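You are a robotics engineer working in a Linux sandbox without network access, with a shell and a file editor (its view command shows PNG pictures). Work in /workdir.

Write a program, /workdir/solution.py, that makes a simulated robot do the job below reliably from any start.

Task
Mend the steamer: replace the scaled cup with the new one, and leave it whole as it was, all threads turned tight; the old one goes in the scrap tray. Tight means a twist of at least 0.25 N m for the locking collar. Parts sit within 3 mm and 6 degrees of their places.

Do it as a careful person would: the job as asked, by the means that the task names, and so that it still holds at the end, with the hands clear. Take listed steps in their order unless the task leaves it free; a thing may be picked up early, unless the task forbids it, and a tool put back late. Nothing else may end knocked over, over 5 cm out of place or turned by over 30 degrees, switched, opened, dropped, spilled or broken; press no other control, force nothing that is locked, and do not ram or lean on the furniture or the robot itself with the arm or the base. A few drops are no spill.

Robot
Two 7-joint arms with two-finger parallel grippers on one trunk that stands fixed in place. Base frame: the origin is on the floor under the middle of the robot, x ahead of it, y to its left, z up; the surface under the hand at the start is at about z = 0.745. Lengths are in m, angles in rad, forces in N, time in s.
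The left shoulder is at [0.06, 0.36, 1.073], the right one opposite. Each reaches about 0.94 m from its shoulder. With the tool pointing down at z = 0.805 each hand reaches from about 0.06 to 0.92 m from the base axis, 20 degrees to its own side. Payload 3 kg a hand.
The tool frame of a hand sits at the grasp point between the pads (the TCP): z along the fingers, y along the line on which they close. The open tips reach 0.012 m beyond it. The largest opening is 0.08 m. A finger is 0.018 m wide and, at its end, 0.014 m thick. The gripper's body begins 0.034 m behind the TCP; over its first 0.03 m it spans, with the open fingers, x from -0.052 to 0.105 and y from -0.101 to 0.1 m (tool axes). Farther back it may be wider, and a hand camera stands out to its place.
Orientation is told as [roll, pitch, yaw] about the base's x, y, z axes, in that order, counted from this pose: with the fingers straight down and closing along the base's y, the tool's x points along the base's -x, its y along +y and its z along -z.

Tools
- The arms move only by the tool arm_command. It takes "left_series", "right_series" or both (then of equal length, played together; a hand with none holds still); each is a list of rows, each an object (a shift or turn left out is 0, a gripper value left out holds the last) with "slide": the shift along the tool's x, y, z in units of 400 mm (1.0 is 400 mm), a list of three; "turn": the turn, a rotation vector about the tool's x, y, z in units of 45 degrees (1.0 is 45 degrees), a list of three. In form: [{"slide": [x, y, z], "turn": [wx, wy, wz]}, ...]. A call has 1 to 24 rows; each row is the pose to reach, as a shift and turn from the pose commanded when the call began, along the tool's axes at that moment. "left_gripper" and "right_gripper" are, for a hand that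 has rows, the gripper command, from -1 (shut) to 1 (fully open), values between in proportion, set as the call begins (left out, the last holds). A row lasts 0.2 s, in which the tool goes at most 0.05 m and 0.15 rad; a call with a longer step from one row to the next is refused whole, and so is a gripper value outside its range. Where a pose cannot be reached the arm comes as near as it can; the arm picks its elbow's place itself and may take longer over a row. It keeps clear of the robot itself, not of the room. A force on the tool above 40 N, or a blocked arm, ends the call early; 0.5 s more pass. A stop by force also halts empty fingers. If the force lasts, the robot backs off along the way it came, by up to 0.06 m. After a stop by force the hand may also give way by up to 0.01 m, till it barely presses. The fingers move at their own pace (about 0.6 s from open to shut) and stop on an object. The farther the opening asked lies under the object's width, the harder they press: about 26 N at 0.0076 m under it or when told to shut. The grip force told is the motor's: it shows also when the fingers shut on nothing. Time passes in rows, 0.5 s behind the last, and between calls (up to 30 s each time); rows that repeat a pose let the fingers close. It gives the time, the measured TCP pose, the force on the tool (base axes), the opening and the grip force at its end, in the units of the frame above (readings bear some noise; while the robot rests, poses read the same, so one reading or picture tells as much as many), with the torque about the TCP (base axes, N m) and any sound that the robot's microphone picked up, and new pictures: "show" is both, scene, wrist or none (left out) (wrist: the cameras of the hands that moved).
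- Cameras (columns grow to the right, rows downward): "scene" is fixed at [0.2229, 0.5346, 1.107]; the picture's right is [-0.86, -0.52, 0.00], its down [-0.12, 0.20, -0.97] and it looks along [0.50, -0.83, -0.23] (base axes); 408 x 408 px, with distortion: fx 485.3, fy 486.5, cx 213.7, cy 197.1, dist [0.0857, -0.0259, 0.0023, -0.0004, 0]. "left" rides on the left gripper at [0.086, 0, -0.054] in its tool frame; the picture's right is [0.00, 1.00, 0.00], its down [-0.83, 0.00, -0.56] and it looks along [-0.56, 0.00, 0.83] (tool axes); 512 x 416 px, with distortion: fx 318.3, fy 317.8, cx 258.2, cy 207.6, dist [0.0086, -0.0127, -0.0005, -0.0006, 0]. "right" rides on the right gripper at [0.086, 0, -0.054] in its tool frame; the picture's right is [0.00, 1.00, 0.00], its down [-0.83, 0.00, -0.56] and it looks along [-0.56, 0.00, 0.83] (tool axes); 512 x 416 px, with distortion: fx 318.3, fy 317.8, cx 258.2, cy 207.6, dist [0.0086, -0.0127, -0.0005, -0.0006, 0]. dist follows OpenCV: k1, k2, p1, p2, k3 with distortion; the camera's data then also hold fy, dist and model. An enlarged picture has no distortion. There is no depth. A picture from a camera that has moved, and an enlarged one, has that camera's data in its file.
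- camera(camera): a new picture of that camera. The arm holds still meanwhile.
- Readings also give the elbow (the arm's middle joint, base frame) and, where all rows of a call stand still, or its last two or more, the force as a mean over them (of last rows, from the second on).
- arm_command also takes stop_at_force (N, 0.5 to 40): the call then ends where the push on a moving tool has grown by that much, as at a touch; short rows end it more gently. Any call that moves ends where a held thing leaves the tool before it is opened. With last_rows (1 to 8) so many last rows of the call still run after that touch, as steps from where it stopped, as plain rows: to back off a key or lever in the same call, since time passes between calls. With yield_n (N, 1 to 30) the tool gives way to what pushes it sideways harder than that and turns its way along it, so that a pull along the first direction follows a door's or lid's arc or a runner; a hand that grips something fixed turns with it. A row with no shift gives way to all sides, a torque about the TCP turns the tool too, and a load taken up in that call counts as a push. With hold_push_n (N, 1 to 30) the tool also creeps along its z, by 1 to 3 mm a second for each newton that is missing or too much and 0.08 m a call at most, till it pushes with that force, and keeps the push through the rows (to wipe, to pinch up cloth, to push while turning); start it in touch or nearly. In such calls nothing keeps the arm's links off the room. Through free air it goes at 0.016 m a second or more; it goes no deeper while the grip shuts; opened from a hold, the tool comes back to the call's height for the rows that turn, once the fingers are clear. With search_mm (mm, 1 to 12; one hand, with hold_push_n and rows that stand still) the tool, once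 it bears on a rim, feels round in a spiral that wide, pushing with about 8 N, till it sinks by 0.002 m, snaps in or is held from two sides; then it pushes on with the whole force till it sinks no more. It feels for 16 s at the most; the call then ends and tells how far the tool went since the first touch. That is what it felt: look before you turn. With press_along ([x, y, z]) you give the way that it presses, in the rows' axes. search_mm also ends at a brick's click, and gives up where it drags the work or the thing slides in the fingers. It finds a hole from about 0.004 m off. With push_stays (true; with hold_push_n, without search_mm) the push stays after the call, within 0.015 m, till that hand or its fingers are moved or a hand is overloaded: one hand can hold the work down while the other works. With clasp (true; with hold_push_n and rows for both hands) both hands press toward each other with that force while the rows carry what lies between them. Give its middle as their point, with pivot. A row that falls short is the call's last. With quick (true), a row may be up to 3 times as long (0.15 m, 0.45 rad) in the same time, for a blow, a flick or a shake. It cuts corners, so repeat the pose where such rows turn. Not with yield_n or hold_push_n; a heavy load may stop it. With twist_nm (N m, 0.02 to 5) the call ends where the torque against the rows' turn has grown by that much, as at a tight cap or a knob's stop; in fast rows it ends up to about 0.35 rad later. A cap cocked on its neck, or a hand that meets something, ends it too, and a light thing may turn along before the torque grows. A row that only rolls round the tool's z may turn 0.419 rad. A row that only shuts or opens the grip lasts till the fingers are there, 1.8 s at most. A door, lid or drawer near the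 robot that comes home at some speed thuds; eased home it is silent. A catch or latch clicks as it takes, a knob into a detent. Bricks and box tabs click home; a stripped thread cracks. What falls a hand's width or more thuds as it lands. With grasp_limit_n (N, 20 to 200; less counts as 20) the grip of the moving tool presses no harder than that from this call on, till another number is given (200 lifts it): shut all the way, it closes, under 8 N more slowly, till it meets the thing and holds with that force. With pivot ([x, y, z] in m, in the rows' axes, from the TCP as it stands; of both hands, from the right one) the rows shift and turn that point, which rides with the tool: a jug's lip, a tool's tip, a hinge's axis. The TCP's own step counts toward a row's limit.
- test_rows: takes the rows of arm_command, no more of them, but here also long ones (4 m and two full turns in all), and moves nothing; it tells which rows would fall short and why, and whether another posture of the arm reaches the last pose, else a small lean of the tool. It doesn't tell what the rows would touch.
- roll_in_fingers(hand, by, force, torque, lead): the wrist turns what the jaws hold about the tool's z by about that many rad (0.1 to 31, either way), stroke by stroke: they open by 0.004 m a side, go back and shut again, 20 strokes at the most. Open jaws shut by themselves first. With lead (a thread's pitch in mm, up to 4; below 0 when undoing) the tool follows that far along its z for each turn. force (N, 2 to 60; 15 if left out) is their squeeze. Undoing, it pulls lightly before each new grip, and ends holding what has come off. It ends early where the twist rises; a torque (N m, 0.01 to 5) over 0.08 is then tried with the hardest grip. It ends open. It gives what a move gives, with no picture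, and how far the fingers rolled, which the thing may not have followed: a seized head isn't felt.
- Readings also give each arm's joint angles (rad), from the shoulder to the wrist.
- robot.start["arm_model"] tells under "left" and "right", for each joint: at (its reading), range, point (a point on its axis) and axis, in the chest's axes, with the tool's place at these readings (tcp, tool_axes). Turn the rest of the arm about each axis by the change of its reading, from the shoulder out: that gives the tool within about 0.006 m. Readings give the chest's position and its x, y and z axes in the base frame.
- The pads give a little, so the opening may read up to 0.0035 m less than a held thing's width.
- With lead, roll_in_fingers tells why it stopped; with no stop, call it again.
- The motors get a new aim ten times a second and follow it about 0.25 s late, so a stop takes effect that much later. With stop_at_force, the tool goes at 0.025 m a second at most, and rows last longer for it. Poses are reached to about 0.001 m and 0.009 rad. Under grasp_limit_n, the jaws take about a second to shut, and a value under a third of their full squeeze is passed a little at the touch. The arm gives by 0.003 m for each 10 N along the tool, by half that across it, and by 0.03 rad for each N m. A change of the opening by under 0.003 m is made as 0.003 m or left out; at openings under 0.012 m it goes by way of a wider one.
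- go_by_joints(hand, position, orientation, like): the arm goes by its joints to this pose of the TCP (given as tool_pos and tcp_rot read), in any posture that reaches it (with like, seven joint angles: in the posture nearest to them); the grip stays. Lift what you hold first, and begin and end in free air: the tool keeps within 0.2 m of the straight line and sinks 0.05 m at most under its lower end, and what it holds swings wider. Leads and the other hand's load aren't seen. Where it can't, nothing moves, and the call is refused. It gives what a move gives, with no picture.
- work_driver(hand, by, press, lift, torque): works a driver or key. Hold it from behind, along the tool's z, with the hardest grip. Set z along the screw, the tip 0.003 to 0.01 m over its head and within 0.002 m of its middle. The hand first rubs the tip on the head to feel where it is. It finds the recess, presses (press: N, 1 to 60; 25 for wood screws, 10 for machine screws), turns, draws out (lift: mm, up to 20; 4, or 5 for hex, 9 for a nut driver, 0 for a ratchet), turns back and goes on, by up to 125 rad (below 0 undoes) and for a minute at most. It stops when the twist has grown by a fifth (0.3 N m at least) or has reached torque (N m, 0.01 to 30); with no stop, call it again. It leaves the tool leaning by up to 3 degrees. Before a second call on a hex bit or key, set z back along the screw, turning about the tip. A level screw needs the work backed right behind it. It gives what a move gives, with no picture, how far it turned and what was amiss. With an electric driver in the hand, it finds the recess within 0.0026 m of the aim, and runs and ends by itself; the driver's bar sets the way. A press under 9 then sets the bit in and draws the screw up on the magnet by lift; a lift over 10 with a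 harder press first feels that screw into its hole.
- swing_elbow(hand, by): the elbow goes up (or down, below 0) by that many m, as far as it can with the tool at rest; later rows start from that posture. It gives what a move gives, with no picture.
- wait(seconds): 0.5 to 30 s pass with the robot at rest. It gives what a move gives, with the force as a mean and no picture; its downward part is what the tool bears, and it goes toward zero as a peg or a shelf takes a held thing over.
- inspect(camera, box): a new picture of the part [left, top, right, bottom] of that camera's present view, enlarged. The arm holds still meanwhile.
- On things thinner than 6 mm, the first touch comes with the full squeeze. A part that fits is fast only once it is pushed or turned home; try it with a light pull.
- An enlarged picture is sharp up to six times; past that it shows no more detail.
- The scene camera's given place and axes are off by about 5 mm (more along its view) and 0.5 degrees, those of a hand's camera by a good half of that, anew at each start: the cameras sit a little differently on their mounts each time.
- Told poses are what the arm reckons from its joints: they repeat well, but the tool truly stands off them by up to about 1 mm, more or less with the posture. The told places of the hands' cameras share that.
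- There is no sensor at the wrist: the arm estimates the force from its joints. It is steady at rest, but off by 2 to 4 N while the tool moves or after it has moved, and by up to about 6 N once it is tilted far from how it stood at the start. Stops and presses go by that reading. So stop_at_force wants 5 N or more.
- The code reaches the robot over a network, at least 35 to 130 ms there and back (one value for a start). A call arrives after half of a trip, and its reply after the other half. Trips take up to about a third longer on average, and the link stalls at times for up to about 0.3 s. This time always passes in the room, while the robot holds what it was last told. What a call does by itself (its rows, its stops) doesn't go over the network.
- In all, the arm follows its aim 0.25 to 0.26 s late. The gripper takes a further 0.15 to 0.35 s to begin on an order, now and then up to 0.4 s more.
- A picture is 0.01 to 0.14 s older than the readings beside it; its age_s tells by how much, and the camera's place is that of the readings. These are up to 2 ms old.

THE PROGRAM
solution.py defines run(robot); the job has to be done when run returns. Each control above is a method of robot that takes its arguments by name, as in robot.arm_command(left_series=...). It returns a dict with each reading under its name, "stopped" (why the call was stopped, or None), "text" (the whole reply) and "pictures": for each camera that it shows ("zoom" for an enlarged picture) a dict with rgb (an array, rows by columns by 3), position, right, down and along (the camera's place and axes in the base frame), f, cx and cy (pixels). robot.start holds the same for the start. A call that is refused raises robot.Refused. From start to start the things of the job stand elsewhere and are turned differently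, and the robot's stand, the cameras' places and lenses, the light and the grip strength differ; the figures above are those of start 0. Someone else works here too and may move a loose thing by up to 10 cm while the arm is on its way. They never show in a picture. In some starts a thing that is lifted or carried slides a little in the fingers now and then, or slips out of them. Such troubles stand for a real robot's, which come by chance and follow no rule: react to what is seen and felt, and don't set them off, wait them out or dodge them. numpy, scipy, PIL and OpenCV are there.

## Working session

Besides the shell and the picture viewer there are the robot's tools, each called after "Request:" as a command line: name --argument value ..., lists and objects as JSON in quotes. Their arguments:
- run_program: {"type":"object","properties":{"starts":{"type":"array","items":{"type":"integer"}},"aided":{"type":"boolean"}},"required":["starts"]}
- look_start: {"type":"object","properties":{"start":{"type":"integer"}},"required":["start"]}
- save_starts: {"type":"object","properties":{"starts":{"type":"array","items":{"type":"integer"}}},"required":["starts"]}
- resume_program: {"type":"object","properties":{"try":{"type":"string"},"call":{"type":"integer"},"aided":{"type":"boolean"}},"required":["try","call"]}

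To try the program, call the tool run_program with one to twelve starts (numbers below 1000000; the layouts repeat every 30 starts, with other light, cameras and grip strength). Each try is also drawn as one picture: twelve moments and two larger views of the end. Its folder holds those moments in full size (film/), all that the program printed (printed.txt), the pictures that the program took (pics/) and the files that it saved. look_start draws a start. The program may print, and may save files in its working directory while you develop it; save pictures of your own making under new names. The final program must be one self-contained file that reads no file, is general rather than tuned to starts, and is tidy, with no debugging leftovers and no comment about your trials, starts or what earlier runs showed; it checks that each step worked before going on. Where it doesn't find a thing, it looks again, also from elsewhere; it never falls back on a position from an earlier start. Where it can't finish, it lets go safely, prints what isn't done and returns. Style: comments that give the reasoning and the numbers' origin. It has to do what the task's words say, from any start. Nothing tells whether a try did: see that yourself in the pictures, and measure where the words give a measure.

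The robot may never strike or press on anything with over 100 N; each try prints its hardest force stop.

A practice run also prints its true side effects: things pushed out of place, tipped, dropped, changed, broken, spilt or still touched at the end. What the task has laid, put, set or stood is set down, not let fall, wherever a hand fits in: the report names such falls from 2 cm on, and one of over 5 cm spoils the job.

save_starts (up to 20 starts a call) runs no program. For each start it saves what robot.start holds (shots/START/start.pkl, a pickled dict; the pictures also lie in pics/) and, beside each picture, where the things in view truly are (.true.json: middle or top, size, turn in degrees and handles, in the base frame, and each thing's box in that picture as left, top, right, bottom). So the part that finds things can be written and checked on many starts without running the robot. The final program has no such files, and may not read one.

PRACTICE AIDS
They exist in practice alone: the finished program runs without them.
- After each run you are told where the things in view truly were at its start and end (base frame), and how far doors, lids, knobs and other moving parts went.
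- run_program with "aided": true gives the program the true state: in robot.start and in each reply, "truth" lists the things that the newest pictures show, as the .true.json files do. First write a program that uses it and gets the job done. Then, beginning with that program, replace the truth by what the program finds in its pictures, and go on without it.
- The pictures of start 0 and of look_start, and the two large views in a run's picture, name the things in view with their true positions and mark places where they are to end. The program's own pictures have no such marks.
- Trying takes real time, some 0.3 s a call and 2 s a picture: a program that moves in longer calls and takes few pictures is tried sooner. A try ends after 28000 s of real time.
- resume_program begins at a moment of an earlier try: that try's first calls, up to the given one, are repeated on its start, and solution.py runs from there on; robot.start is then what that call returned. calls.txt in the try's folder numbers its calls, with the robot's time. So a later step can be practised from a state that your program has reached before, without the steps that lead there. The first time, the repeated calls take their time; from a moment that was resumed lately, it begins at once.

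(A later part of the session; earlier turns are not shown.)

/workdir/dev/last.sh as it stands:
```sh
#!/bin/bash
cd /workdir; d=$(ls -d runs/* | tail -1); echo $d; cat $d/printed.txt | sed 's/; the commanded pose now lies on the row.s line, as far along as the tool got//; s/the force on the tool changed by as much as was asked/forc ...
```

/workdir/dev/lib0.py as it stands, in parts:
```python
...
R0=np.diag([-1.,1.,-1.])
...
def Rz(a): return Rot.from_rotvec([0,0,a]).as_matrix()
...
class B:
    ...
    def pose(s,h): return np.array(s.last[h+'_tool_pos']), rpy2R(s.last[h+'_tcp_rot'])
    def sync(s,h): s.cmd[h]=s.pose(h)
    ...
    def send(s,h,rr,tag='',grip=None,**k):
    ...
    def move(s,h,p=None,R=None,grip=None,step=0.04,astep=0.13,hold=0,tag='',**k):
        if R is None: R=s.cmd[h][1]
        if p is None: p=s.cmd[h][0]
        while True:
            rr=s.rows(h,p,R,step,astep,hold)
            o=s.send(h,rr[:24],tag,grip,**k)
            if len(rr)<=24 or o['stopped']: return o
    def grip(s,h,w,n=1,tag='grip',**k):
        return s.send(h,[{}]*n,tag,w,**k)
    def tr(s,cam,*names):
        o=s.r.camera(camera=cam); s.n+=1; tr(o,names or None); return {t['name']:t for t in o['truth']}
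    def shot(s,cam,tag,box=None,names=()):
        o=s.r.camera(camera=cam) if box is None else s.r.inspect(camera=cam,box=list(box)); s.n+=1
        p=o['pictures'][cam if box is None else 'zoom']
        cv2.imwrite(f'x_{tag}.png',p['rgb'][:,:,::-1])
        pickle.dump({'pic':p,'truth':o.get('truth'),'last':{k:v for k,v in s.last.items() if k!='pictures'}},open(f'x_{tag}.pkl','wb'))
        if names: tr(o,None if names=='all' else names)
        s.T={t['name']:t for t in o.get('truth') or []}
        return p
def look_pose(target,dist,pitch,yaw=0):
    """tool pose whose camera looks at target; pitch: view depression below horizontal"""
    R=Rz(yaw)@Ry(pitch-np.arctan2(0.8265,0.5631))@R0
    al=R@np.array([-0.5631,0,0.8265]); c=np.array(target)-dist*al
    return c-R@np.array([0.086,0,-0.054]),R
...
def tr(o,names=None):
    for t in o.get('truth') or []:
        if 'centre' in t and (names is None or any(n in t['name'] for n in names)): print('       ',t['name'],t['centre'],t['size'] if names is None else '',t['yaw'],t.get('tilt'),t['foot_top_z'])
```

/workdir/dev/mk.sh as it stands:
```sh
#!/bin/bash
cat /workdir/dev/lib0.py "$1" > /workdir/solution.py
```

```bash
cd /workdir; dev/last.sh | head -16
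```

```text
runs/010_start12
#1 press t 53.6 r [0.6601 0.0107 0.8882] [0.000 0.002 -1.002] e [0.1 0.7 0.2] [2 1 -2] F [-7.4 -4.2 18.2] T [0.02 0.10 -0.02] w 0.053 35.8 
        locking collar [0.66, 0.01, 0.866]  -90.0 0 [0.829, 0.902]
        steamer base [0.66, 0.01, 0.796]  -90.0 0 [0.754, 0.839]
#3 turn t 54.9 r [0.6602 0.0107 0.8882] [0.002 0.002 -0.958] e [0.2 0.7 0.2] [3 -0 -18] F [-6.2 -3.4 18.5] T [-0.07 0.24 -0.43] w 0.053 35.8 
        locking collar [0.66, 0.01, 0.866]  -87.0 0 [0.829, 0.902]
        steamer base [0.66, 0.01, 0.796]  -90.0 0 [0.754, 0.839]
#5 turn t 56.1 r [0.6603 0.0107 0.8882] [0.002 0.002 -0.897] e [0.3 0.7 0.2] [3 -0 -17] F [-7.6 -3.4 18.9] T [-0.06 0.16 -0.36] w 0.053 35.3 
        locking collar [0.66, 0.01, 0.866]  -84.0 0 [0.829, 0.902]
        steamer base [0.66, 0.01, 0.796]  -90.0 0 [0.754, 0.839]
#7 turn t 57.3 r [0.6603 0.0107 0.8883] [0.002 0.000 -0.836] e [0.3 0.7 0.3] [1 -1 -16] F [-5.4 -0.8 17.5] T [-0.16 0.15 -0.29] w 0.053 36.0 
        locking collar [0.66, 0.01, 0.866]  -80.0 0 [0.829, 0.902]
        steamer base [0.66, 0.01, 0.796]  -90.0 0 [0.754, 0.839]
#9 turn t 58.5 r [0.6603 0.0107 0.8883] [0.003 0.000 -0.768] e [0.3 0.7 0.3] [2 -2 -8] F [-3.7 -2.2 17.8] T [-0.08 0.19 -0.18] w 0.053 36.1 
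        locking collar [0.66, 0.01, 0.866]  -76.0 0 [0.829, 0.902]
        steamer base [0.66, 0.01, 0.796]  -89.0 0 [0.754, 0.839]
```

```bash
cd /workdir; cat > dev/e8.py <<'E'
def roll(a,n,dz=0): return [{'turn':[0,0,-a*(i+1)/n/(np.pi/4)],'slide':[0,0,-dz*(i+1)/n/0.4]} for i in range(n)]
def run(robot):
    b=B(robot)
    S=np.array([0.66,0.01,0.754])
    b.sync('right'); b.cmd['right']=(np.array([0.66,0.01,b.pose('right')[0][2]]),Rz(2.36)@R0)
    print(robot.start['text'])
    for k in range(3):
        b.grip('right',0.07)
        b.send('right',roll(-3.6,9),'back')
        b.grip('right',0)
        for i in range(6):
            b.send('right',roll(0.6,3),'turn',hold_push_n=2)
            b.tr('left','collar')
            if i%2==1:
                b.send('right',roll(0,2,0.0012)*1,'pull'); b.tr('left','collar','base')
                z=b.T if 0 else None
                b.send('right',roll(0,2,-0.0012)*1,'unpull')
        b.cmd['right']=(np.array([0.66,0.01,b.pose('right')[0][2]]),b.cmd['right'][1])
E
dev/mk.sh dev/e8.py
```

```text
(no output)
```

Request:
resume_program --try "010_start12" --call 26 --aided true

```text
start 12: the program ran to its end; ended at 85 s after 72 calls; force stops 0; side effects: st hood is still touched; picture: runs/011_start12/film.png
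truly, at the start (base frame, m): new cup middle [0.635, 0.272, 0.781], turned -37.0 degrees; vent lid middle [0.66, 0.01, 0.872], turned -90.0 degrees; locking collar middle [0.66, 0.01, 0.866], turned -90.0 degrees; face hood middle [0.66, 0.01, 0.935], turned -90.0 degrees; scrap top [0.575, -0.265, 0.758], turned -90.0 degrees; scrap tray middle [0.575, -0.265, 0.765], turned -90.0 degrees; steamer base middle [0.66, 0.01, 0.796], turned -90.0 degrees; leaflet middle [0.915, -0.09, 0.878], turned -89.0 degrees; grey work board middle [0.64, -0.01, 0.749], turned -90.0 degrees
truly, at the end (base frame, m): new cup middle [0.635, 0.272, 0.781], turned -37.0 degrees; vent lid middle [0.66, 0.009, 0.872], turned -90.0 degrees; locking collar middle [0.66, 0.009, 0.866], turned -90.0 degrees; face hood middle [0.66, 0.008, 0.937], turned -90.0 degrees; steamer base middle [0.66, 0.009, 0.796], turned -90.0 degrees; grey work board middle [0.64, -0.01, 0.749], turned -90.0 degrees; scrap tray middle [0.575, -0.265, 0.765], turned -90.0 degrees; leaflet middle [0.915, -0.09, 0.878], turned -89.0 degrees
9] w 0.0 25.5 
        locking collar [0.66, 0.009, 0.866]  -90.0 0 [0.829, 0.902]
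#54 turn t 74.2 r [0.5563 -0.1211 1.0073] [0.402 0.358 -1.348] e [-103.7 -131.1 -0.9] [575 19 -1347] F [-3.5 1.2 1.3] T [-0.03 -0.37 -0.17] w 0.0 25.5 
        locking collar [0.66, 0.009, 0.866]  -90.0 0 [0.829, 0.902]
#56 pull t 75.4 r [0.5559 -0.1222 1.0086] [0.399 0.359 -1.354] e [-104.1 -132.2 -0.8] [574 20 -1352] F [-2.6 0.1 1.7] T [0.04 -0.26 -0.12] w 0.0 25.4 
        locking collar [0.66, 0.009, 0.866]  -90.0 0 [0.829, 0.902]
        steamer base [0.66, 0.009, 0.796]  -90.0 0 [0.754, 0.839]
#58 unpull t 76.4 r [0.5564 -0.1214 1.0077] [0.399 0.359 -1.354] e [-103.6 -131.4 -0.5] [574 20 -1352] F [-2.5 0.4 1.9] T [-0.03 -0.30 -0.08] w 0.0 24.8 
#59 turn t 77.6 r [0.5562 -0.1212 1.0076] [0.520 0.079 -0.799] e [-103.8 -131.2 -0.6] [568 16 -1346] F [-1.3 -0.8 1.2] T [0.03 -0.15 0.03] w 0.0 25.4 
        locking collar [0.66, 0.009, 0.866]  -90.0 0 [0.829, 0.902]
#61 turn t 78.8 r [0.5561 -0.1210 1.0073] [0.483 -0.218 -0.274] e [-103.9 -131.0 -0.9] [569 14 -1346] F [-1.8 -0.3 1.5] T [0.17 -0.13 0.02] w 0.0 25.1 
        locking collar [0.66, 0.009, 0.866]  -90.0 0 [0.829, 0.902]
#63 pull t 79.8 r [0.5555 -0.1219 1.0082] [0.485 -0.216 -0.279] e [-104.5 -131.9 -1.2] [571 16 -1351] F [-1.7 -1.0 1.4] T [0.24 -0.08 0.00] w 0.0 25.4 
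        locking collar [0.66, 0.009, 0.866]  -90.0 0 [0.829, 0.902]
        steamer base [0.66, 0.009, 0.796]  -90.0 0 [0.754, 0.839]
#65 unpull t 80.8 r [0.5561 -0.1211 1.0073] [0.485 -0.216 -0.281] e [-103.9 -131.1 -0.9] [571 15 -1353] F [-1.3 -1.2 1.4] T [0.20 -0.09 0.08] w 0.0 25.4 
#66 turn t 82.0 r [0.5562 -0.1209 1.0065] [0.288 -0.446 0.311] e [-103.8 -130.9 -1.7] [569 19 -1349] F [-0.9 0.1 1.2] T [0.06 -0.14 0.05] w 0.0 25.2 
        locking collar [0.66, 0.009, 0.866]  -90.0 0 [0.829, 0.902]
#68 turn t 83.3 r [0.5569 -0.1209 1.0065] [-0.040 -0.529 0.989] e [-103.1 -130.9 -1.7] [574 17 -1347] F [-2.7 -0.3 1.9] T [0.12 -0.29 -0.10] w 0.0 25.2 
        locking collar [0.66, 0.009, 0.866]  -90.0 0 [0.829, 0.902]
#70 pull t 84.3 r [0.5565 -0.1213 1.0070] [-0.040 -0.529 0.984] e [-103.5 -131.3 -2.4] [574 16 -1352] F [-1.7 0.7 1.8] T [0.03 -0.20 -0.09] w 0.0 25.6 
        locking collar [0.66, 0.009, 0.866]  -90.0 0 [0.829, 0.902]
        steamer base [0.66, 0.009, 0.796]  -90.0 0 [0.754, 0.839]
#72 unpull t 85.3 r [0.5565 -0.1216 1.0064] [-0.040 -0.529 0.984] e [-103.5 -131.6 -1.8] [574 16 -1352] F [-1.6 0.5 1.4] T [0.04 -0.25 -0.05] w 0.0 25.4
```

```bash
cd /workdir; dev/last.sh | grep -v "unpull\|^left_\|^chest" | cut -c1-170
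```

```text
runs/011_start12
t: 26.7
right_tool_pos: [0.5553, -0.1223, 1.0104]
right_tcp_rot: [0.002, -0.523, 0.899]
right_force: [-2.3, 0.3, 1.6]
right_mean force: [-2.2, 0.37, 1.67]
right_torque: [0.01, -0.15, -0.01]
right_grip_width: 0.08
right_gripper_force: 0.0
right_joint angles: [0.499, -0.049, -0.037, 2.442, 0.684, 0.342, -1.04]
right_elbow: [0.12, -0.3308, 1.393]
left joints allow a turn about the tool's z of: [4.538, -2.094]
#1 grip t 27.6 r [0.5553 -0.1222 1.0105] [0.002 -0.523 0.899] e [-104.7 -132.2 0.1] [570 36 -1424] F [-2.2 0.3 1.7] T [0.02 -0.15 -0.01] w 0.07 0.1 
#2 back t 33.1 r [0.5557 -0.1222 1.0099] [-0.215 0.483 -2.677] e [-104.3 -132.2 -0.5] [569 14 -1350] F [-2.2 -1.7 1.5] T [0.24 -0.24 0.00] w 0.07 0.0 right hand out of re
#3 grip t 34.6 r [0.5555 -0.1222 1.0100] [-0.215 0.485 -2.677] e [-104.5 -132.2 -0.4] [570 14 -1349] F [-2.2 -1.5 1.7] T [0.21 -0.25 -0.04] w 0.0 26.4 
#4 turn t 35.8 r [0.5558 -0.1227 1.0100] [0.117 0.515 -1.992] e [-104.2 -132.7 -0.4] [570 21 -1349] F [-1.1 -0.3 1.0] T [0.08 -0.07 -0.01] w 0.0 27.1 
        locking collar [0.66, 0.01, 0.866]  -90.0 0 [0.829, 0.902]
#6 turn t 37.0 r [0.5555 -0.1227 1.0102] [0.407 0.354 -1.347] e [-104.5 -132.7 -0.2] [577 12 -1346] F [-1.7 -1.1 1.7] T [0.20 -0.12 -0.10] w 0.0 26.4 
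        locking collar [0.66, 0.01, 0.866]  -90.0 0 [0.829, 0.902]
#8 pull t 38.0 r [0.5549 -0.1232 1.0113] [0.403 0.358 -1.353] e [-105.1 -133.2 -0.3] [576 16 -1352] F [-1.8 0.7 0.6] T [0.12 -0.12 -0.17] w 0.0 27.2 
        locking collar [0.66, 0.01, 0.866]  -90.0 0 [0.829, 0.902]
        steamer base [0.66, 0.01, 0.796]  -90.0 0 [0.754, 0.839]
#11 turn t 40.2 r [0.5553 -0.1222 1.0096] [0.522 0.080 -0.803] e [-104.7 -132.2 -0.8] [571 16 -1350] F [-1.6 0.2 1.9] T [-0.10 -0.22 0.06] w 0.0 27.4 
        locking collar [0.66, 0.01, 0.866]  -90.0 0 [0.829, 0.902]
#13 turn t 41.4 r [0.5552 -0.1226 1.0097] [0.491 -0.214 -0.277] e [-104.8 -132.6 -0.7] [576 21 -1348] F [-1.4 1.2 1.4] T [0.00 -0.12 -0.08] w 0.0 26.8 
        locking collar [0.66, 0.01, 0.866]  -90.0 0 [0.829, 0.902]
#15 pull t 42.4 r [0.5551 -0.1228 1.0106] [0.491 -0.213 -0.283] e [-104.9 -132.8 -1.0] [576 20 -1354] F [-1.5 0.1 0.7] T [0.15 -0.24 -0.06] w 0.0 26.8 
        locking collar [0.66, 0.01, 0.866]  -90.0 0 [0.829, 0.902]
        steamer base [0.66, 0.01, 0.796]  -90.0 0 [0.754, 0.839]
#18 turn t 44.6 r [0.5548 -0.1225 1.0095] [0.287 -0.447 0.311] e [-105.2 -132.5 -0.9] [569 18 -1349] F [-2.0 0.8 2.2] T [0.04 -0.17 -0.09] w 0.0 26.8 
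        locking collar [0.66, 0.01, 0.866]  -90.0 0 [0.829, 0.902]
#20 turn t 45.8 r [0.5562 -0.1223 1.0097] [-0.039 -0.529 0.990] e [-103.8 -132.3 -0.7] [574 19 -1346] F [-1.9 -0.1 0.8] T [0.16 -0.20 0.04] w 0.0 27.1 
        locking collar [0.66, 0.01, 0.866]  -90.0 0 [0.829, 0.902]
#22 pull t 46.8 r [0.5552 -0.1234 1.0106] [-0.035 -0.529 0.983] e [-104.8 -133.4 -1.0] [574 21 -1352] F [-1.3 0.2 1.5] T [0.10 -0.11 0.05] w 0.0 26.6 
        locking collar [0.66, 0.01, 0.866]  -90.0 0 [0.829, 0.902]
        steamer base [0.66, 0.01, 0.796]  -90.0 0 [0.754, 0.839]
#25 grip t 49.4 r [0.5556 -0.1220 1.0096] [-0.035 -0.529 0.983] e [-104.4 -132.0 0.1] [574 21 -1352] F [-1.2 0.3 0.9] T [0.13 -0.21 0.08] w 0.0703 0.0 
#26 back t 51.8 r [0.5556 -0.1222 1.0094] [-0.220 0.483 -2.683] e [-104.4 -132.2 -0.1] [571 18 -1354] F [-1.9 -0.8 1.3] T [0.02 -0.16 0.06] w 0.0703 0.1 
#27 grip t 53.4 r [0.5555 -0.1223 1.0096] [-0.222 0.483 -2.681] e [-104.5 -132.3 0.1] [571 20 -1352] F [-1.4 -0.7 0.9] T [0.01 -0.14 0.07] w 0.0 28.2 
#28 turn t 54.5 r [0.5562 -0.1220 1.0096] [0.124 0.511 -1.988] e [-103.8 -132.0 0.1] [568 13 -1347] F [-1.6 0.3 1.0] T [0.01 -0.19 0.01] w 0.0 28.0 
        locking collar [0.66, 0.01, 0.866]  -90.0 0 [0.829, 0.902]
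#30 turn t 55.7 r [0.5555 -0.1211 1.0090] [0.404 0.349 -1.347] e [-104.5 -131.1 -0.5] [571 10 -1345] F [-1.5 -0.9 1.3] T [0.14 -0.20 0.12] w 0.0 27.8 
        locking collar [0.66, 0.01, 0.866]  -90.0 0 [0.829, 0.902]
#32 pull t 56.8 r [0.5554 -0.1218 1.0099] [0.401 0.351 -1.354] e [-104.6 -131.8 -0.8] [570 12 -1352] F [-2.3 0.1 1.7] T [0.06 -0.24 0.00] w 0.0 28.1 
        locking collar [0.66, 0.01, 0.866]  -90.0 0 [0.829, 0.902]
        steamer base [0.66, 0.01, 0.796]  -90.0 0 [0.754, 0.839]
#35 turn t 58.9 r [0.5563 -0.1215 1.0088] [0.524 0.075 -0.798] e [-103.7 -131.5 -0.7] [572 11 -1344] F [-1.7 -1.1 1.5] T [0.18 -0.24 -0.05] w 0.0 28.3 
        locking collar [0.66, 0.01, 0.866]  -90.0 0 [0.829, 0.902]
#37 turn t 60.1 r [0.5558 -0.1219 1.0091] [0.489 -0.220 -0.276] e [-104.2 -131.9 -0.4] [576 15 -1346] F [-1.7 -0.7 1.3] T [0.16 -0.20 0.00] w 0.0 28.6 
        locking collar [0.66, 0.009, 0.866]  -90.0 0 [0.829, 0.902]
#39 pull t 61.1 r [0.5551 -0.1227 1.0101] [0.488 -0.218 -0.281] e [-104.9 -132.7 -0.6] [575 15 -1352] F [-0.8 -0.3 1.1] T [0.08 -0.16 -0.02] w 0.0 28.4 
        locking collar [0.66, 0.009, 0.866]  -90.0 0 [0.829, 0.902]
        steamer base [0.66, 0.01, 0.796]  -90.0 0 [0.754, 0.839]
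#42 turn t 63.3 r [0.5561 -0.1214 1.0086] [0.287 -0.452 0.311] e [-103.9 -131.4 -0.9] [574 15 -1348] F [-2.3 -0.4 0.8] T [0.14 -0.26 -0.05] w 0.0 28.0 
        locking collar [0.66, 0.009, 0.866]  -90.0 0 [0.829, 0.902]
#44 turn t 64.5 r [0.5561 -0.1218 1.0088] [-0.042 -0.532 0.992] e [-103.9 -131.8 -0.7] [577 16 -1344] F [-2.5 -0.4 0.8] T [0.19 -0.20 -0.08] w 0.0 28.5 
        locking collar [0.66, 0.009, 0.866]  -90.0 0 [0.829, 0.902]
#46 pull t 65.6 r [0.5555 -0.1220 1.0091] [-0.038 -0.531 0.986] e [-104.5 -132.0 -1.6] [576 19 -1349] F [-2.8 0.5 0.6] T [0.13 -0.29 -0.17] w 0.0 28.3 
        locking collar [0.66, 0.009, 0.866]  -90.0 0 [0.829, 0.902]
        steamer base [0.66, 0.009, 0.796]  -90.0 0 [0.754, 0.839]
#49 grip t 68.0 r [0.5561 -0.1220 1.0083] [-0.040 -0.529 0.986] e [-103.9 -132.0 0.1] [574 16 -1350] F [-2.0 -0.1 1.1] T [0.20 -0.22 -0.05] w 0.0698 0.0 
#50 back t 70.3 r [0.5560 -0.1220 1.0082] [-0.223 0.482 -2.688] e [-104.0 -132.0 0.0] [571 20 -1358] F [-2.4 0.4 1.2] T [0.04 -0.31 -0.01] w 0.0698 0.1 
#51 grip t 71.9 r [0.5558 -0.1218 1.0082] [-0.221 0.483 -2.684] e [-104.2 -131.8 0.0] [571 18 -1355] F [-1.9 -0.6 0.6] T [0.12 -0.29 0.04] w 0.0 25.8 
#52 turn t 73.0 r [0.5560 -0.1216 1.0077] [0.127 0.518 -1.984] e [-104.0 -131.6 -0.5] [575 13 -1343] F [-0.7 0.6 1.9] T [-0.04 -0.08 0.09] w 0.0 25.5 
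        locking collar [0.66, 0.009, 0.866]  -90.0 0 [0.829, 0.902]
#54 turn t 74.2 r [0.5563 -0.1211 1.0073] [0.402 0.358 -1.348] e [-103.7 -131.1 -0.9] [575 19 -1347] F [-3.5 1.2 1.3] T [-0.03 -0.37 -0.17] w 0.0 25.5 
        locking collar [0.66, 0.009, 0.866]  -90.0 0 [0.829, 0.902]
#56 pull t 75.4 r [0.5559 -0.1222 1.0086] [0.399 0.359 -1.354] e [-104.1 -132.2 -0.8] [574 20 -1352] F [-2.6 0.1 1.7] T [0.04 -0.26 -0.12] w 0.0 25.4 
        locking collar [0.66, 0.009, 0.866]  -90.0 0 [0.829, 0.902]
        steamer base [0.66, 0.009, 0.796]  -90.0 0 [0.754, 0.839]
#59 turn t 77.6 r [0.5562 -0.1212 1.0076] [0.520 0.079 -0.799] e [-103.8 -131.2 -0.6] [568 16 -1346] F [-1.3 -0.8 1.2] T [0.03 -0.15 0.03] w 0.0 25.4 
        locking collar [0.66, 0.009, 0.866]  -90.0 0 [0.829, 0.902]
#61 turn t 78.8 r [0.5561 -0.1210 1.0073] [0.483 -0.218 -0.274] e [-103.9 -131.0 -0.9] [569 14 -1346] F [-1.8 -0.3 1.5] T [0.17 -0.13 0.02] w 0.0 25.1 
        locking collar [0.66, 0.009, 0.866]  -90.0 0 [0.829, 0.902]
#63 pull t 79.8 r [0.5555 -0.1219 1.0082] [0.485 -0.216 -0.279] e [-104.5 -131.9 -1.2] [571 16 -1351] F [-1.7 -1.0 1.4] T [0.24 -0.08 0.00] w 0.0 25.4 
        locking collar [0.66, 0.009, 0.866]  -90.0 0 [0.829, 0.902]
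        steamer base [0.66, 0.009, 0.796]  -90.0 0 [0.754, 0.839]
#66 turn t 82.0 r [0.5562 -0.1209 1.0065] [0.288 -0.446 0.311] e [-103.8 -130.9 -1.7] [569 19 -1349] F [-0.9 0.1 1.2] T [0.06 -0.14 0.05] w 0.0 25.2 
        locking collar [0.66, 0.009, 0.866]  -90.0 0 [0.829, 0.902]
#68 turn t 83.3 r [0.5569 -0.1209 1.0065] [-0.040 -0.529 0.989] e [-103.1 -130.9 -1.7] [574 17 -1347] F [-2.7 -0.3 1.9] T [0.12 -0.29 -0.10] w 0.0 25.2 
        locking collar [0.66, 0.009, 0.866]  -90.0 0 [0.829, 0.902]
#70 pull t 84.3 r [0.5565 -0.1213 1.0070] [-0.040 -0.529 0.984] e [-103.5 -131.3 -2.4] [574 16 -1352] F [-1.7 0.7 1.8] T [0.03 -0.20 -0.09] w 0.0 25.6 
        locking collar [0.66, 0.009, 0.866]  -90.0 0 [0.829, 0.902]
        steamer base [0.66, 0.009, 0.796]  -90.0 0 [0.754, 0.839]
98 85.3 s arm_command
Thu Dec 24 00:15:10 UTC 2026
```

```bash
cd /workdir; tail -1 runs/010_start12/calls.txt; cat > dev/e8.py <<'E'
def roll(a,n,dz=0): return [{'turn':[0,0,-a*(i+1)/n/(np.pi/4)],'slide':[0,0,-dz*(i+1)/n/0.4]} for i in range(n)]
def run(robot):
    b=B(robot)
    S=np.array([0.66,0.01,0.754])
    b.cmd['right']=(np.array([0.66,0.01,b.pose('right')[0][2]]),Rz(2.36)@R0)
    for k in range(2):
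        b.verbose=False
        b.grip('right',0.07)
        b.send('right',roll(-3.6,9),'back')
        b.grip('right',0)
        b.verbose=True
        for i in range(6):
            b.send('right',roll(0.6,3),'turn',hold_push_n=2)
            b.tr('left','collar')
        b.cmd['right']=(np.array([0.66,0.01,b.pose('right')[0][2]]),b.cmd['right'][1])
        b.send('right',roll(0,2,0.002),'pull'); b.tr('left','collar','base')
        b.send('right',roll(0,2,-0.002),'unpull')
E
dev/mk.sh dev/e8.py
```

```text
73 68.6 s inspect
```

Request:
resume_program --try "010_start12" --call 73 --aided true

```text
start 12: the program ran to its end; ended at 98 s after 36 calls; force stops 0; side effects: st collar is still touched; picture: runs/012_start12/film.png
truly, at the start (base frame, m): new cup middle [0.635, 0.272, 0.781], turned -37.0 degrees; vent lid middle [0.66, 0.01, 0.872], turned -90.0 degrees; locking collar middle [0.66, 0.01, 0.866], turned -90.0 degrees; face hood middle [0.66, 0.01, 0.935], turned -90.0 degrees; scrap top [0.575, -0.265, 0.758], turned -90.0 degrees; scrap tray middle [0.575, -0.265, 0.765], turned -90.0 degrees; steamer base middle [0.66, 0.01, 0.796], turned -90.0 degrees; leaflet middle [0.915, -0.09, 0.878], turned -89.0 degrees; grey work board middle [0.64, -0.01, 0.749], turned -90.0 degrees
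truly, at the end (base frame, m): new cup middle [0.635, 0.272, 0.781], turned -37.0 degrees; locking collar middle [0.659, 0.01, 0.871], turned 157.0 degrees; face hood middle [0.458, 0.261, 0.789], turned -90.0 degrees; scrap top [0.575, -0.265, 0.758], turned -90.0 degrees; steamer base middle [0.659, 0.01, 0.796], turned -87.0 degrees; grey work board middle [0.64, -0.01, 0.749], turned -90.0 degrees; leaflet middle [0.915, -0.09, 0.878], turned -89.0 degrees; scrap tray middle [0.575, -0.265, 0.765], turned -90.0 degrees
0 [0.832, 0.905]
#12 turn t 79.8 r [0.6601 0.0106 0.8911] [0.002 0.000 1.766] e [0.1 0.6 1.4] [-0 2 6] F [1.2 2.4 3.0] T [-0.07 -0.01 0.12] w 0.0535 36.4 
        locking collar [0.66, 0.01, 0.869]  -84.0 0 [0.832, 0.905]
#14 turn t 81.0 r [0.6600 0.0105 0.8914] [0.002 0.000 2.363] e [0.0 0.5 1.7] [-1 1 3] F [0.2 -0.3 1.6] T [0.15 -0.04 0.06] w 0.0535 35.8 
        locking collar [0.66, 0.01, 0.869]  -50.0 0 [0.833, 0.906]
#16 pull t 82.0 r [0.6600 0.0105 0.8914] [0.002 0.000 2.363] e [0.0 0.5 -2.0] [-1 1 3] F [0.8 0.4 -3.4] T [0.14 -0.05 0.09] w 0.0535 36.2 
        locking collar [0.66, 0.01, 0.869]  -50.0 0 [0.833, 0.906]
        steamer base [0.66, 0.01, 0.796]  -89.0 0 [0.754, 0.839]
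#18 unpull t 83.1 r [0.6600 0.0105 0.8914] [0.002 0.000 2.361] e [0.0 0.5 0.0] [-1 1 1] F [-0.6 -0.8 0.2] T [0.15 -0.01 0.06] w 0.0535 36.1 
#22 turn t 89.6 r [0.6608 0.0101 0.8910] [-0.003 0.002 -0.637] e [0.8 0.1 -0.4] [-1 3 3] F [-0.3 1.0 3.7] T [-0.12 -0.05 0.10] w 0.054 35.5 
        locking collar [0.66, 0.01, 0.869]  -15.0 0 [0.833, 0.906]
#24 turn t 90.8 r [0.6609 0.0106 0.8913] [-0.005 0.000 -0.039] e [0.9 0.6 -0.1] [-5 0 1] F [1.3 0.5 3.6] T [0.06 0.00 -0.06] w 0.054 36.1 
        locking collar [0.66, 0.01, 0.87]  19.0 0 [0.833, 0.906]
#26 turn t 92.0 r [0.6594 0.0106 0.8915] [-0.004 0.002 0.557] e [-0.6 0.6 0.1] [-4 -0 -3] F [-0.8 3.1 3.4] T [-0.09 -0.16 0.04] w 0.054 36.0 
        locking collar [0.659, 0.01, 0.87]  53.0 0 [0.833, 0.906]
#28 turn t 93.2 r [0.6594 0.0108 0.8919] [-0.002 0.002 1.162] e [-0.6 0.8 0.5] [-3 -1 2] F [-3.5 2.6 2.1] T [-0.21 -0.31 0.03] w 0.054 35.9 
        locking collar [0.659, 0.01, 0.87]  88.0 0 [0.834, 0.907]
#30 turn t 94.5 r [0.6587 0.0107 0.8924] [-0.003 -0.004 1.766] e [-1.3 0.7 1.0] [4 -2 6] F [-4.7 0.5 3.3] T [0.11 -0.17 -0.06] w 0.054 35.9 
        locking collar [0.659, 0.01, 0.87]  122.0 0 [0.834, 0.907]
#32 turn t 95.7 r [0.6585 0.0102 0.8928] [-0.004 -0.005 2.362] e [-1.5 0.2 1.4] [6 1 2] F [-3.7 4.2 2.6] T [-0.06 0.02 0.04] w 0.054 35.9 
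        locking collar [0.659, 0.01, 0.871]  157.0 0 [0.834, 0.907]
#34 pull t 96.8 r [0.6584 0.0102 0.8927] [-0.004 -0.005 2.363] e [-1.6 0.2 -2.1] [6 1 3] F [-2.0 5.1 -1.0] T [-0.07 -0.10 0.10] w 0.054 36.0 
        locking collar [0.659, 0.01, 0.871]  157.0 0 [0.834, 0.907]
        steamer base [0.659, 0.01, 0.797]  -87.0 0 [0.754, 0.839]
#36 unpull t 97.8 r [0.6584 0.0102 0.8927] [-0.004 -0.003 2.363] e [-1.6 0.2 -0.1] [5 -1 3] F [-3.5 1.9 2.2] T [0.14 -0.04 0.11] w 0.054 35.7
```

```bash
cd /workdir; dev/last.sh | head -22| cut -c1-200
```

```text
runs/012_start12
#4 turn t 74.9 r [0.6605 0.0105 0.8898] [0.001 0.000 -0.635] e [0.5 0.5 0.1] [1 -1 5] F [-0.5 0.8 2.6] T [-0.01 0.10 0.09] w 0.0535 35.7 
        locking collar [0.66, 0.01, 0.868]  138.0 0 [0.831, 0.904]
#6 turn t 76.2 r [0.6605 0.0105 0.8901] [0.002 0.000 -0.033] e [0.5 0.5 0.4] [2 -0 7] F [0.6 4.1 2.6] T [-0.17 0.00 0.01] w 0.0535 35.4 
        locking collar [0.66, 0.01, 0.868]  173.0 0 [0.831, 0.904]
#8 turn t 77.4 r [0.6606 0.0105 0.8906] [0.002 0.000 0.566] e [0.6 0.5 0.9] [2 1 6] F [1.7 3.2 2.4] T [-0.10 -0.08 -0.06] w 0.0535 36.2 
        locking collar [0.66, 0.01, 0.868]  -153.0 0 [0.832, 0.905]
#10 turn t 78.6 r [0.6605 0.0106 0.8909] [0.002 0.000 1.166] e [0.5 0.6 1.2] [1 2 6] F [0.9 4.4 3.2] T [-0.18 -0.12 -0.01] w 0.0535 36.1 
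        locking collar [0.66, 0.01, 0.868]  -119.0 0 [0.832, 0.905]
#12 turn t 79.8 r [0.6601 0.0106 0.8911] [0.002 0.000 1.766] e [0.1 0.6 1.4] [-0 2 6] F [1.2 2.4 3.0] T [-0.07 -0.01 0.12] w 0.0535 36.4 
        locking collar [0.66, 0.01, 0.869]  -84.0 0 [0.832, 0.905]
#14 turn t 81.0 r [0.6600 0.0105 0.8914] [0.002 0.000 2.363] e [0.0 0.5 1.7] [-1 1 3] F [0.2 -0.3 1.6] T [0.15 -0.04 0.06] w 0.0535 35.8 
        locking collar [0.66, 0.01, 0.869]  -50.0 0 [0.833, 0.906]
#16 pull t 82.0 r [0.6600 0.0105 0.8914] [0.002 0.000 2.363] e [0.0 0.5 -2.0] [-1 1 3] F [0.8 0.4 -3.4] T [0.14 -0.05 0.09] w 0.0535 36.2 
        locking collar [0.66, 0.01, 0.869]  -50.0 0 [0.833, 0.906]
        steamer base [0.66, 0.01, 0.796]  -89.0 0 [0.754, 0.839]
#18 unpull t 83.1 r [0.6600 0.0105 0.8914] [0.002 0.000 2.361] e [0.0 0.5 0.0] [-1 1 1] F [-0.6 -0.8 0.2] T [0.15 -0.01 0.06] w 0.0535 36.1 
#22 turn t 89.6 r [0.6608 0.0101 0.8910] [-0.003 0.002 -0.637] e [0.8 0.1 -0.4] [-1 3 3] F [-0.3 1.0 3.7] T [-0.12 -0.05 0.10] w 0.054 35.5 
        locking collar [0.66, 0.01, 0.869]  -15.0 0 [0.833, 0.906]
#24 turn t 90.8 r [0.6609 0.0106 0.8913] [-0.005 0.000 -0.039] e [0.9 0.6 -0.1] [-5 0 1] F [1.3 0.5 3.6] T [0.06 0.00 -0.06] w 0.054 36.1 
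        locking collar [0.66, 0.01, 0.87]  19.0 0 [0.833, 0.906]
#26 turn t 92.0 r [0.6594 0.0106 0.8915] [-0.004 0.002 0.557] e [-0.6 0.6 0.1] [-4 -0 -3] F [-0.8 3.1 3.4] T [-0.09 -0.16 0.04] w 0.054 36.0 
```

```bash
cd /workdir; tail -1 runs/012_start12/calls.txt; cat > dev/e8.py <<'E'
def roll(a,n,dz=0): return [{'turn':[0,0,-a*(i+1)/n/(np.pi/4)],'slide':[0,0,-dz*(i+1)/n/0.4]} for i in range(n)]
def run(robot):
    b=B(robot)
    S=np.array([0.659,0.01,0.754])
    b.cmd['right']=(np.array([0.66,0.01,b.pose('right')[0][2]]),Rz(2.36)@R0)
    for k in range(2):
        b.grip('right',0.07)
        b.send('right',roll(-3.6,9),'back')
        b.move('right',[*S[:2],b.cmd['right'][0][2]],hold=1)
        b.grip('right',0)
        for i in range(4):
            b.send('right',roll(0.9,3),'turn',hold_push_n=2)
            b.tr('left','collar')
        b.cmd['right']=(np.array([*S[:2],b.pose('right')[0][2]]),b.cmd['right'][1])
        b.send('right',roll(0,2,0.002),'pull'); b.tr('left','collar','base')
        b.send('right',roll(0,2,-0.002),'unpull')
    b.shot('left','d0',(190,150,330,260))
E
dev/mk.sh dev/e8.py
```

```text
109 97.8 s arm_command
```

Request:
resume_program --try "012_start12" --call 109 --aided true

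```text
start 12: the program ran to its end; ended at 125 s after 31 calls; force stops 0; side effects: st collar is still touched; picture: runs/013_start12/film.png
truly, at the start (base frame, m): new cup middle [0.635, 0.272, 0.781], turned -37.0 degrees; vent lid middle [0.66, 0.01, 0.872], turned -90.0 degrees; locking collar middle [0.66, 0.01, 0.866], turned -90.0 degrees; face hood middle [0.66, 0.01, 0.935], turned -90.0 degrees; scrap top [0.575, -0.265, 0.758], turned -90.0 degrees; scrap tray middle [0.575, -0.265, 0.765], turned -90.0 degrees; steamer base middle [0.66, 0.01, 0.796], turned -90.0 degrees; leaflet middle [0.915, -0.09, 0.878], turned -89.0 degrees; grey work board middle [0.64, -0.01, 0.749], turned -90.0 degrees
truly, at the end (base frame, m): new cup middle [0.635, 0.272, 0.781], turned -37.0 degrees; locking collar middle [0.659, 0.01, 0.872], turned -151.0 degrees; face hood middle [0.458, 0.261, 0.789], turned -90.0 degrees; scrap top [0.575, -0.265, 0.758], turned -90.0 degrees; steamer base middle [0.659, 0.01, 0.796], turned -87.0 degrees; grey work board middle [0.64, -0.01, 0.749], turned -90.0 degrees; leaflet middle [0.915, -0.09, 0.878], turned -89.0 degrees; scrap tray middle [0.575, -0.265, 0.765], turned -90.0 degrees
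   locking collar [0.659, 0.01, 0.872]  -49.0 0 [0.835, 0.908]
#11 turn t 109.5 r [0.6592 0.0100 0.8935] [0.002 -0.002 2.363] e [0.2 0.0 1.1] [-0 3 3] F [-2.6 0.2 4.1] T [-0.08 -0.11 0.03] w 0.0542 36.5 
        locking collar [0.659, 0.01, 0.872]  3.0 0 [0.835, 0.908]
#13 pull t 110.5 r [0.6594 0.0098 0.8941] [0.002 -0.002 2.360] e [0.4 -0.2 -1.4] [-0 3 0] F [-2.5 0.8 0.0] T [-0.03 -0.16 0.02] w 0.0542 35.5 
        locking collar [0.659, 0.01, 0.872]  3.0 0 [0.836, 0.909]
        steamer base [0.659, 0.01, 0.796]  -87.0 0 [0.754, 0.839]
#15 unpull t 111.5 r [0.6596 0.0097 0.8933] [0.002 -0.002 2.360] e [0.6 -0.3 -0.2] [-0 3 0] F [-2.6 0.6 0.7] T [-0.02 -0.16 0.06] w 0.0542 35.4 
#16 grip t 112.7 r [0.6595 0.0099 0.8924] [0.002 -0.002 2.360] e [0.5 -0.1 -1.1] [-0 3 0] F [-1.8 0.7 0.5] T [0.02 -0.09 0.11] w 0.0703 0.0 
#17 back t 115.1 r [0.6593 0.0097 0.8929] [0.000 0.002 -1.243] e [0.3 -0.3 -0.6] [2 1 -3] F [-1.8 0.1 0.5] T [0.09 -0.19 0.08] w 0.0703 0.1 
#18  t 116.0 r [0.6590 0.0106 0.8930] [0.000 0.003 -1.237] e [0.0 0.6 -0.5] [3 1 3] F [-0.3 0.2 1.6] T [0.03 -0.05 0.12] w 0.0703 0.1 
#19 grip t 117.7 r [0.6590 0.0105 0.8930] [0.000 0.003 -1.237] e [0.0 0.5 -0.5] [3 1 3] F [-0.6 0.1 1.8] T [0.04 -0.08 0.09] w 0.0542 36.0 
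#20 turn t 119.0 r [0.6588 0.0103 0.8931] [-0.002 0.002 -0.340] e [-0.2 0.3 -0.4] [-1 3 0] F [0.5 0.7 1.4] T [0.01 -0.03 0.07] w 0.0542 36.0 
        locking collar [0.659, 0.01, 0.872]  54.0 0 [0.835, 0.908]
#22 turn t 120.2 r [0.6585 0.0098 0.8931] [0.002 0.000 0.569] e [-0.5 -0.2 -0.4] [2 1 9] F [0.0 0.1 3.5] T [0.04 -0.02 0.11] w 0.0542 35.8 
        locking collar [0.659, 0.01, 0.872]  106.0 0 [0.835, 0.908]
#24 turn t 121.5 r [0.6589 0.0098 0.8931] [0.000 0.004 1.463] e [-0.1 -0.2 -0.4] [-4 0 3] F [-1.6 0.3 0.9] T [-0.01 -0.14 0.09] w 0.0542 35.8 
        locking collar [0.659, 0.01, 0.872]  157.0 0 [0.835, 0.908]
#26 turn t 122.7 r [0.6595 0.0098 0.8931] [0.002 0.000 2.363] e [0.5 -0.2 -0.4] [-1 1 3] F [-0.3 0.3 3.1] T [0.07 -0.19 0.11] w 0.0542 35.5 
        locking collar [0.659, 0.01, 0.872]  -151.0 0 [0.835, 0.908]
#28 pull t 123.7 r [0.6591 0.0100 0.8936] [0.002 0.000 2.363] e [0.1 0.0 -1.5] [-1 1 3] F [-1.0 0.7 0.8] T [0.04 -0.18 0.12] w 0.0542 35.8 
        locking collar [0.659, 0.01, 0.872]  -151.0 0 [0.836, 0.909]
        steamer base [0.659, 0.01, 0.796]  -87.0 0 [0.754, 0.839]
#30 unpull t 124.8 r [0.6591 0.0101 0.8932] [0.000 0.000 2.363] e [0.1 0.1 0.1] [0 0 3] F [-1.8 0.5 3.5] T [0.05 -0.18 0.18] w 0.0542 35.3
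```

```bash
cd /workdir; dev/last.sh | head -18| cut -c1-200
```

```text
runs/013_start12
#1 grip t 99.4 r [0.6583 0.0104 0.8923] [-0.003 -0.004 2.365] e [-1.7 0.4 -0.1] [5 1 5] F [-0.1 0.2 1.8] T [0.07 0.03 0.10] w 0.07 0.0 
#2 back t 101.8 r [0.6602 0.0102 0.8925] [0.000 0.009 -1.243] e [0.2 0.2 0.1] [9 3 -3] F [-2.2 -0.9 1.4] T [0.12 -0.09 0.02] w 0.07 0.0 
#3  t 102.7 r [0.6593 0.0107 0.8923] [0.000 0.007 -1.232] e [0.3 0.7 -0.1] [7 2 8] F [-0.6 0.3 1.0] T [0.03 0.00 0.02] w 0.07 0.1 
#4 grip t 104.3 r [0.6588 0.0103 0.8924] [0.000 0.004 -1.237] e [-0.2 0.3 0.0] [4 1 3] F [-0.4 1.5 1.0] T [-0.13 0.01 0.02] w 0.0542 35.7 
#5 turn t 105.5 r [0.6586 0.0099 0.8929] [0.000 0.004 -0.337] e [-0.4 -0.1 0.5] [1 4 3] F [-2.3 0.4 2.9] T [0.05 -0.15 0.12] w 0.0542 35.6 
        locking collar [0.659, 0.01, 0.871]  -152.0 0 [0.835, 0.908]
#7 turn t 106.8 r [0.6587 0.0096 0.8933] [0.000 0.003 0.565] e [-0.3 -0.4 0.9] [-2 3 5] F [-4.6 -1.6 3.4] T [-0.04 -0.14 0.00] w 0.0542 36.0 
        locking collar [0.659, 0.01, 0.872]  -100.0 0 [0.835, 0.908]
#9 turn t 108.1 r [0.6589 0.0099 0.8936] [0.005 0.000 1.463] e [-0.1 -0.1 1.2] [1 5 3] F [-1.1 1.7 1.1] T [-0.10 -0.17 0.06] w 0.0542 36.4 
        locking collar [0.659, 0.01, 0.872]  -49.0 0 [0.835, 0.908]
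#11 turn t 109.5 r [0.6592 0.0100 0.8935] [0.002 -0.002 2.363] e [0.2 0.0 1.1] [-0 3 3] F [-2.6 0.2 4.1] T [-0.08 -0.11 0.03] w 0.0542 36.5 
        locking collar [0.659, 0.01, 0.872]  3.0 0 [0.835, 0.908]
#13 pull t 110.5 r [0.6594 0.0098 0.8941] [0.002 -0.002 2.360] e [0.4 -0.2 -1.4] [-0 3 0] F [-2.5 0.8 0.0] T [-0.03 -0.16 0.02] w 0.0542 35.5 
        locking collar [0.659, 0.01, 0.872]  3.0 0 [0.836, 0.909]
        steamer base [0.659, 0.01, 0.796]  -87.0 0 [0.754, 0.839]
#15 unpull t 111.5 r [0.6596 0.0097 0.8933] [0.002 -0.002 2.360] e [0.6 -0.3 -0.2] [-0 3 0] F [-2.6 0.6 0.7] T [-0.02 -0.16 0.06] w 0.0542 35.4 
#16 grip t 112.7 r [0.6595 0.0099 0.8924] [0.002 -0.002 2.360] e [0.5 -0.1 -1.1] [-0 3 0] F [-1.8 0.7 0.5] T [0.02 -0.09 0.11] w 0.0703 0.0 
```

```bash
cd /workdir; tail -1 runs/013_start12/calls.txt; cat > dev/e9.py <<'E'
def run(robot):
    b=B(robot)
    S=np.array([0.659,0.01,0.754])
    z=b.pose('right')[0][2]
    b.cmd['right']=(np.array([*S[:2],z]),Rz(2.36)@R0)
    b.move('right',[*S[:2],z+0.015],step=0.005,hold=1); b.tr('left','collar','base','lid')
    b.move('right',[*S[:2],z+0.08],step=0.02,hold=1); b.shot('left','e0',names='all')
    b.shot('right','e0r')
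    b.move('right',R=R0)
    b.move('right',[0.5,-0.12,z+0.08])
    b.move('right',[0.5,-0.12,z-0.085])
    b.move('right',[0.5,-0.12,z-0.11],step=0.004,stop_at_force=5)
    b.grip('right',0.08)
    b.move('right',[0.5,-0.12,0.87]); b.shot('right','e1',names=['collar'])
    b.move('right',[0.5,-0.12,0.97]);
    b.move('right',S+[0,0,0.19]); b.shot('right','e2',names='all')
    pic=b.shot('left','e3',(190,150,330,260))
    p,R=look_pose(S+[0,0,0.1],0.25,0.2,-1.3)
    b.move('left',p,R); b.shot('left','e4',(190,150,330,260))
E
dev/mk.sh dev/e9.py
```

```text
140 124.8 s inspect
```

Request:
resume_program --try "013_start12" --call 140 --aided true

```text
start 12: the program ran to its end; ended at 144 s after 18 calls; force stops 1, the hardest at 40 N; side effects: none; picture: runs/014_start12/film.png
truly, at the start (base frame, m): new cup middle [0.635, 0.272, 0.781], turned -37.0 degrees; vent lid middle [0.66, 0.01, 0.872], turned -90.0 degrees; locking collar middle [0.66, 0.01, 0.866], turned -90.0 degrees; face hood middle [0.66, 0.01, 0.935], turned -90.0 degrees; scrap top [0.575, -0.265, 0.758], turned -90.0 degrees; scrap tray middle [0.575, -0.265, 0.765], turned -90.0 degrees; steamer base middle [0.66, 0.01, 0.796], turned -90.0 degrees; leaflet middle [0.915, -0.09, 0.878], turned -89.0 degrees; grey work board middle [0.64, -0.01, 0.749], turned -90.0 degrees
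truly, at the end (base frame, m): herb basket middle [0.659, 0.009, 0.851], turned -87.0 degrees; vent lid middle [0.659, 0.009, 0.872], turned -87.0 degrees; locking collar middle [0.5, -0.12, 0.79], turned 73.0 degrees; face hood middle [0.458, 0.261, 0.789], turned -90.0 degrees; scaled cup middle [0.659, 0.01, 0.826], turned -87.0 degrees; scrap top [0.575, -0.265, 0.758], turned -90.0 degrees; steamer base middle [0.659, 0.01, 0.796], turned -87.0 degrees; grey work board middle [0.64, -0.01, 0.749], turned -90.0 degrees; leaflet middle [0.915, -0.09, 0.878], turned -89.0 degrees; scrap tray middle [0.575, -0.265, 0.765], turned -90.0 degrees
34.4 r [0.5005 -0.1213 0.9715] [0.005 0.000 0.007] e [0.5 -1.3 -1.5] [5 0 7] F [-0.4 0.8 1.0] T [0.10 0.12 0.12] w 0.0542 35.3 
#8  t 136.2 r [0.5002 -0.1199 0.8104] [0.002 0.004 0.000] e [0.2 0.1 2.4] [2 4 -0] F [-0.7 0.9 2.8] T [-0.08 -0.17 0.18] w 0.0542 36.5 stops so far: 1, the hardest at 40 N | stopped in row 5 (right hand): the force on the tool passed its limit at 40 N (the readings are from after the stop); the commanded pose is now the measured one
#9  t 137.2 r [0.4999 -0.1202 0.8105] [0.000 0.007 -0.002] e [-0.1 -0.2 27.5] [0 7 -2] F [-2.0 0.0 3.0] T [-0.11 -0.14 0.10] w 0.0542 36.1 stops so far: 1, the hardest at 40 N | stopped in row 2 (right hand): the force on the tool changed by as much as was asked; the commanded pose now lies on the row's line, as far along as the tool got
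#10 grip t 138.3 r [0.4999 -0.1202 0.8105] [0.000 0.007 -0.002] e [-0.1 -0.2 0.0] [0 7 -2] F [-1.5 0.7 1.7] T [-0.11 -0.14 0.13] w 0.08 0.0 stops so far: 1, the hardest at 40 N
#11  t 139.3 r [0.4996 -0.1204 0.8695] [0.000 0.007 -0.002] e [-0.4 -0.4 -0.5] [0 7 -2] F [-0.4 0.4 2.0] T [0.11 0.02 0.08] w 0.08 0.0 stops so far: 1, the hardest at 40 N
        locking collar [0.5, -0.12, 0.79]  73.0 0 [0.754, 0.827]
#13  t 140.5 r [0.5001 -0.1204 0.9704] [0.000 0.007 -0.002] e [0.1 -0.4 0.4] [0 7 -2] F [-1.0 1.2 0.6] T [-0.15 -0.04 -0.01] w 0.08 0.1 stops so far: 1, the hardest at 40 N
#14  t 142.3 r [0.6599 0.0092 0.9428] [-0.002 0.009 -0.002] e [0.9 -0.8 -1.2] [-2 9 -2] F [-1.6 0.7 2.5] T [-0.09 -0.22 0.10] w 0.08 0.1 stops so far: 1, the hardest at 40 N
        herb basket [0.659, 0.009, 0.851] [0.05, 0.05, 0.028] -87.0 0 [0.837, 0.865]
        vent lid [0.659, 0.009, 0.872] [0.05, 0.05, 0.027] -87.0 0 [0.859, 0.886]
        locking collar [0.5, -0.12, 0.79] [0.074, 0.074, 0.073] 73.0 0 [0.754, 0.827]
        face hood [0.458, 0.261, 0.789] [0.124, 0.124, 0.089] -90.0 0 [0.745, 0.834]
        scaled cup [0.659, 0.01, 0.826] [0.052, 0.052, 0.054] -87.0 0 [0.799, 0.853]
        steamer base [0.659, 0.01, 0.796] [0.128, 0.128, 0.085] -87.0 0 [0.754, 0.839]
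        grey work board [0.64, -0.01, 0.749] [0.68, 0.3, 0.009] -90.0 0 [0.745, 0.754]
        leaflet [0.915, -0.09, 0.878] [0.42, 0.193, 0.265] -89.0 0 [0.745, 1.01]
        scrap tray [0.575, -0.265, 0.765] [0.13, 0.11, 0.022] -90.0 0 [0.754, 0.776]
#17  t 143.5 l [0.6200 0.1505 0.9251] [0.000 -0.772 -1.299] e [-0.0 0.0 0.1] [1 0 1] F [1.1 1.5 -0.2] T [0.11 -0.06 -0.08] w 0.0297 0.1 stops so far: 1, the hardest at 40 N
```

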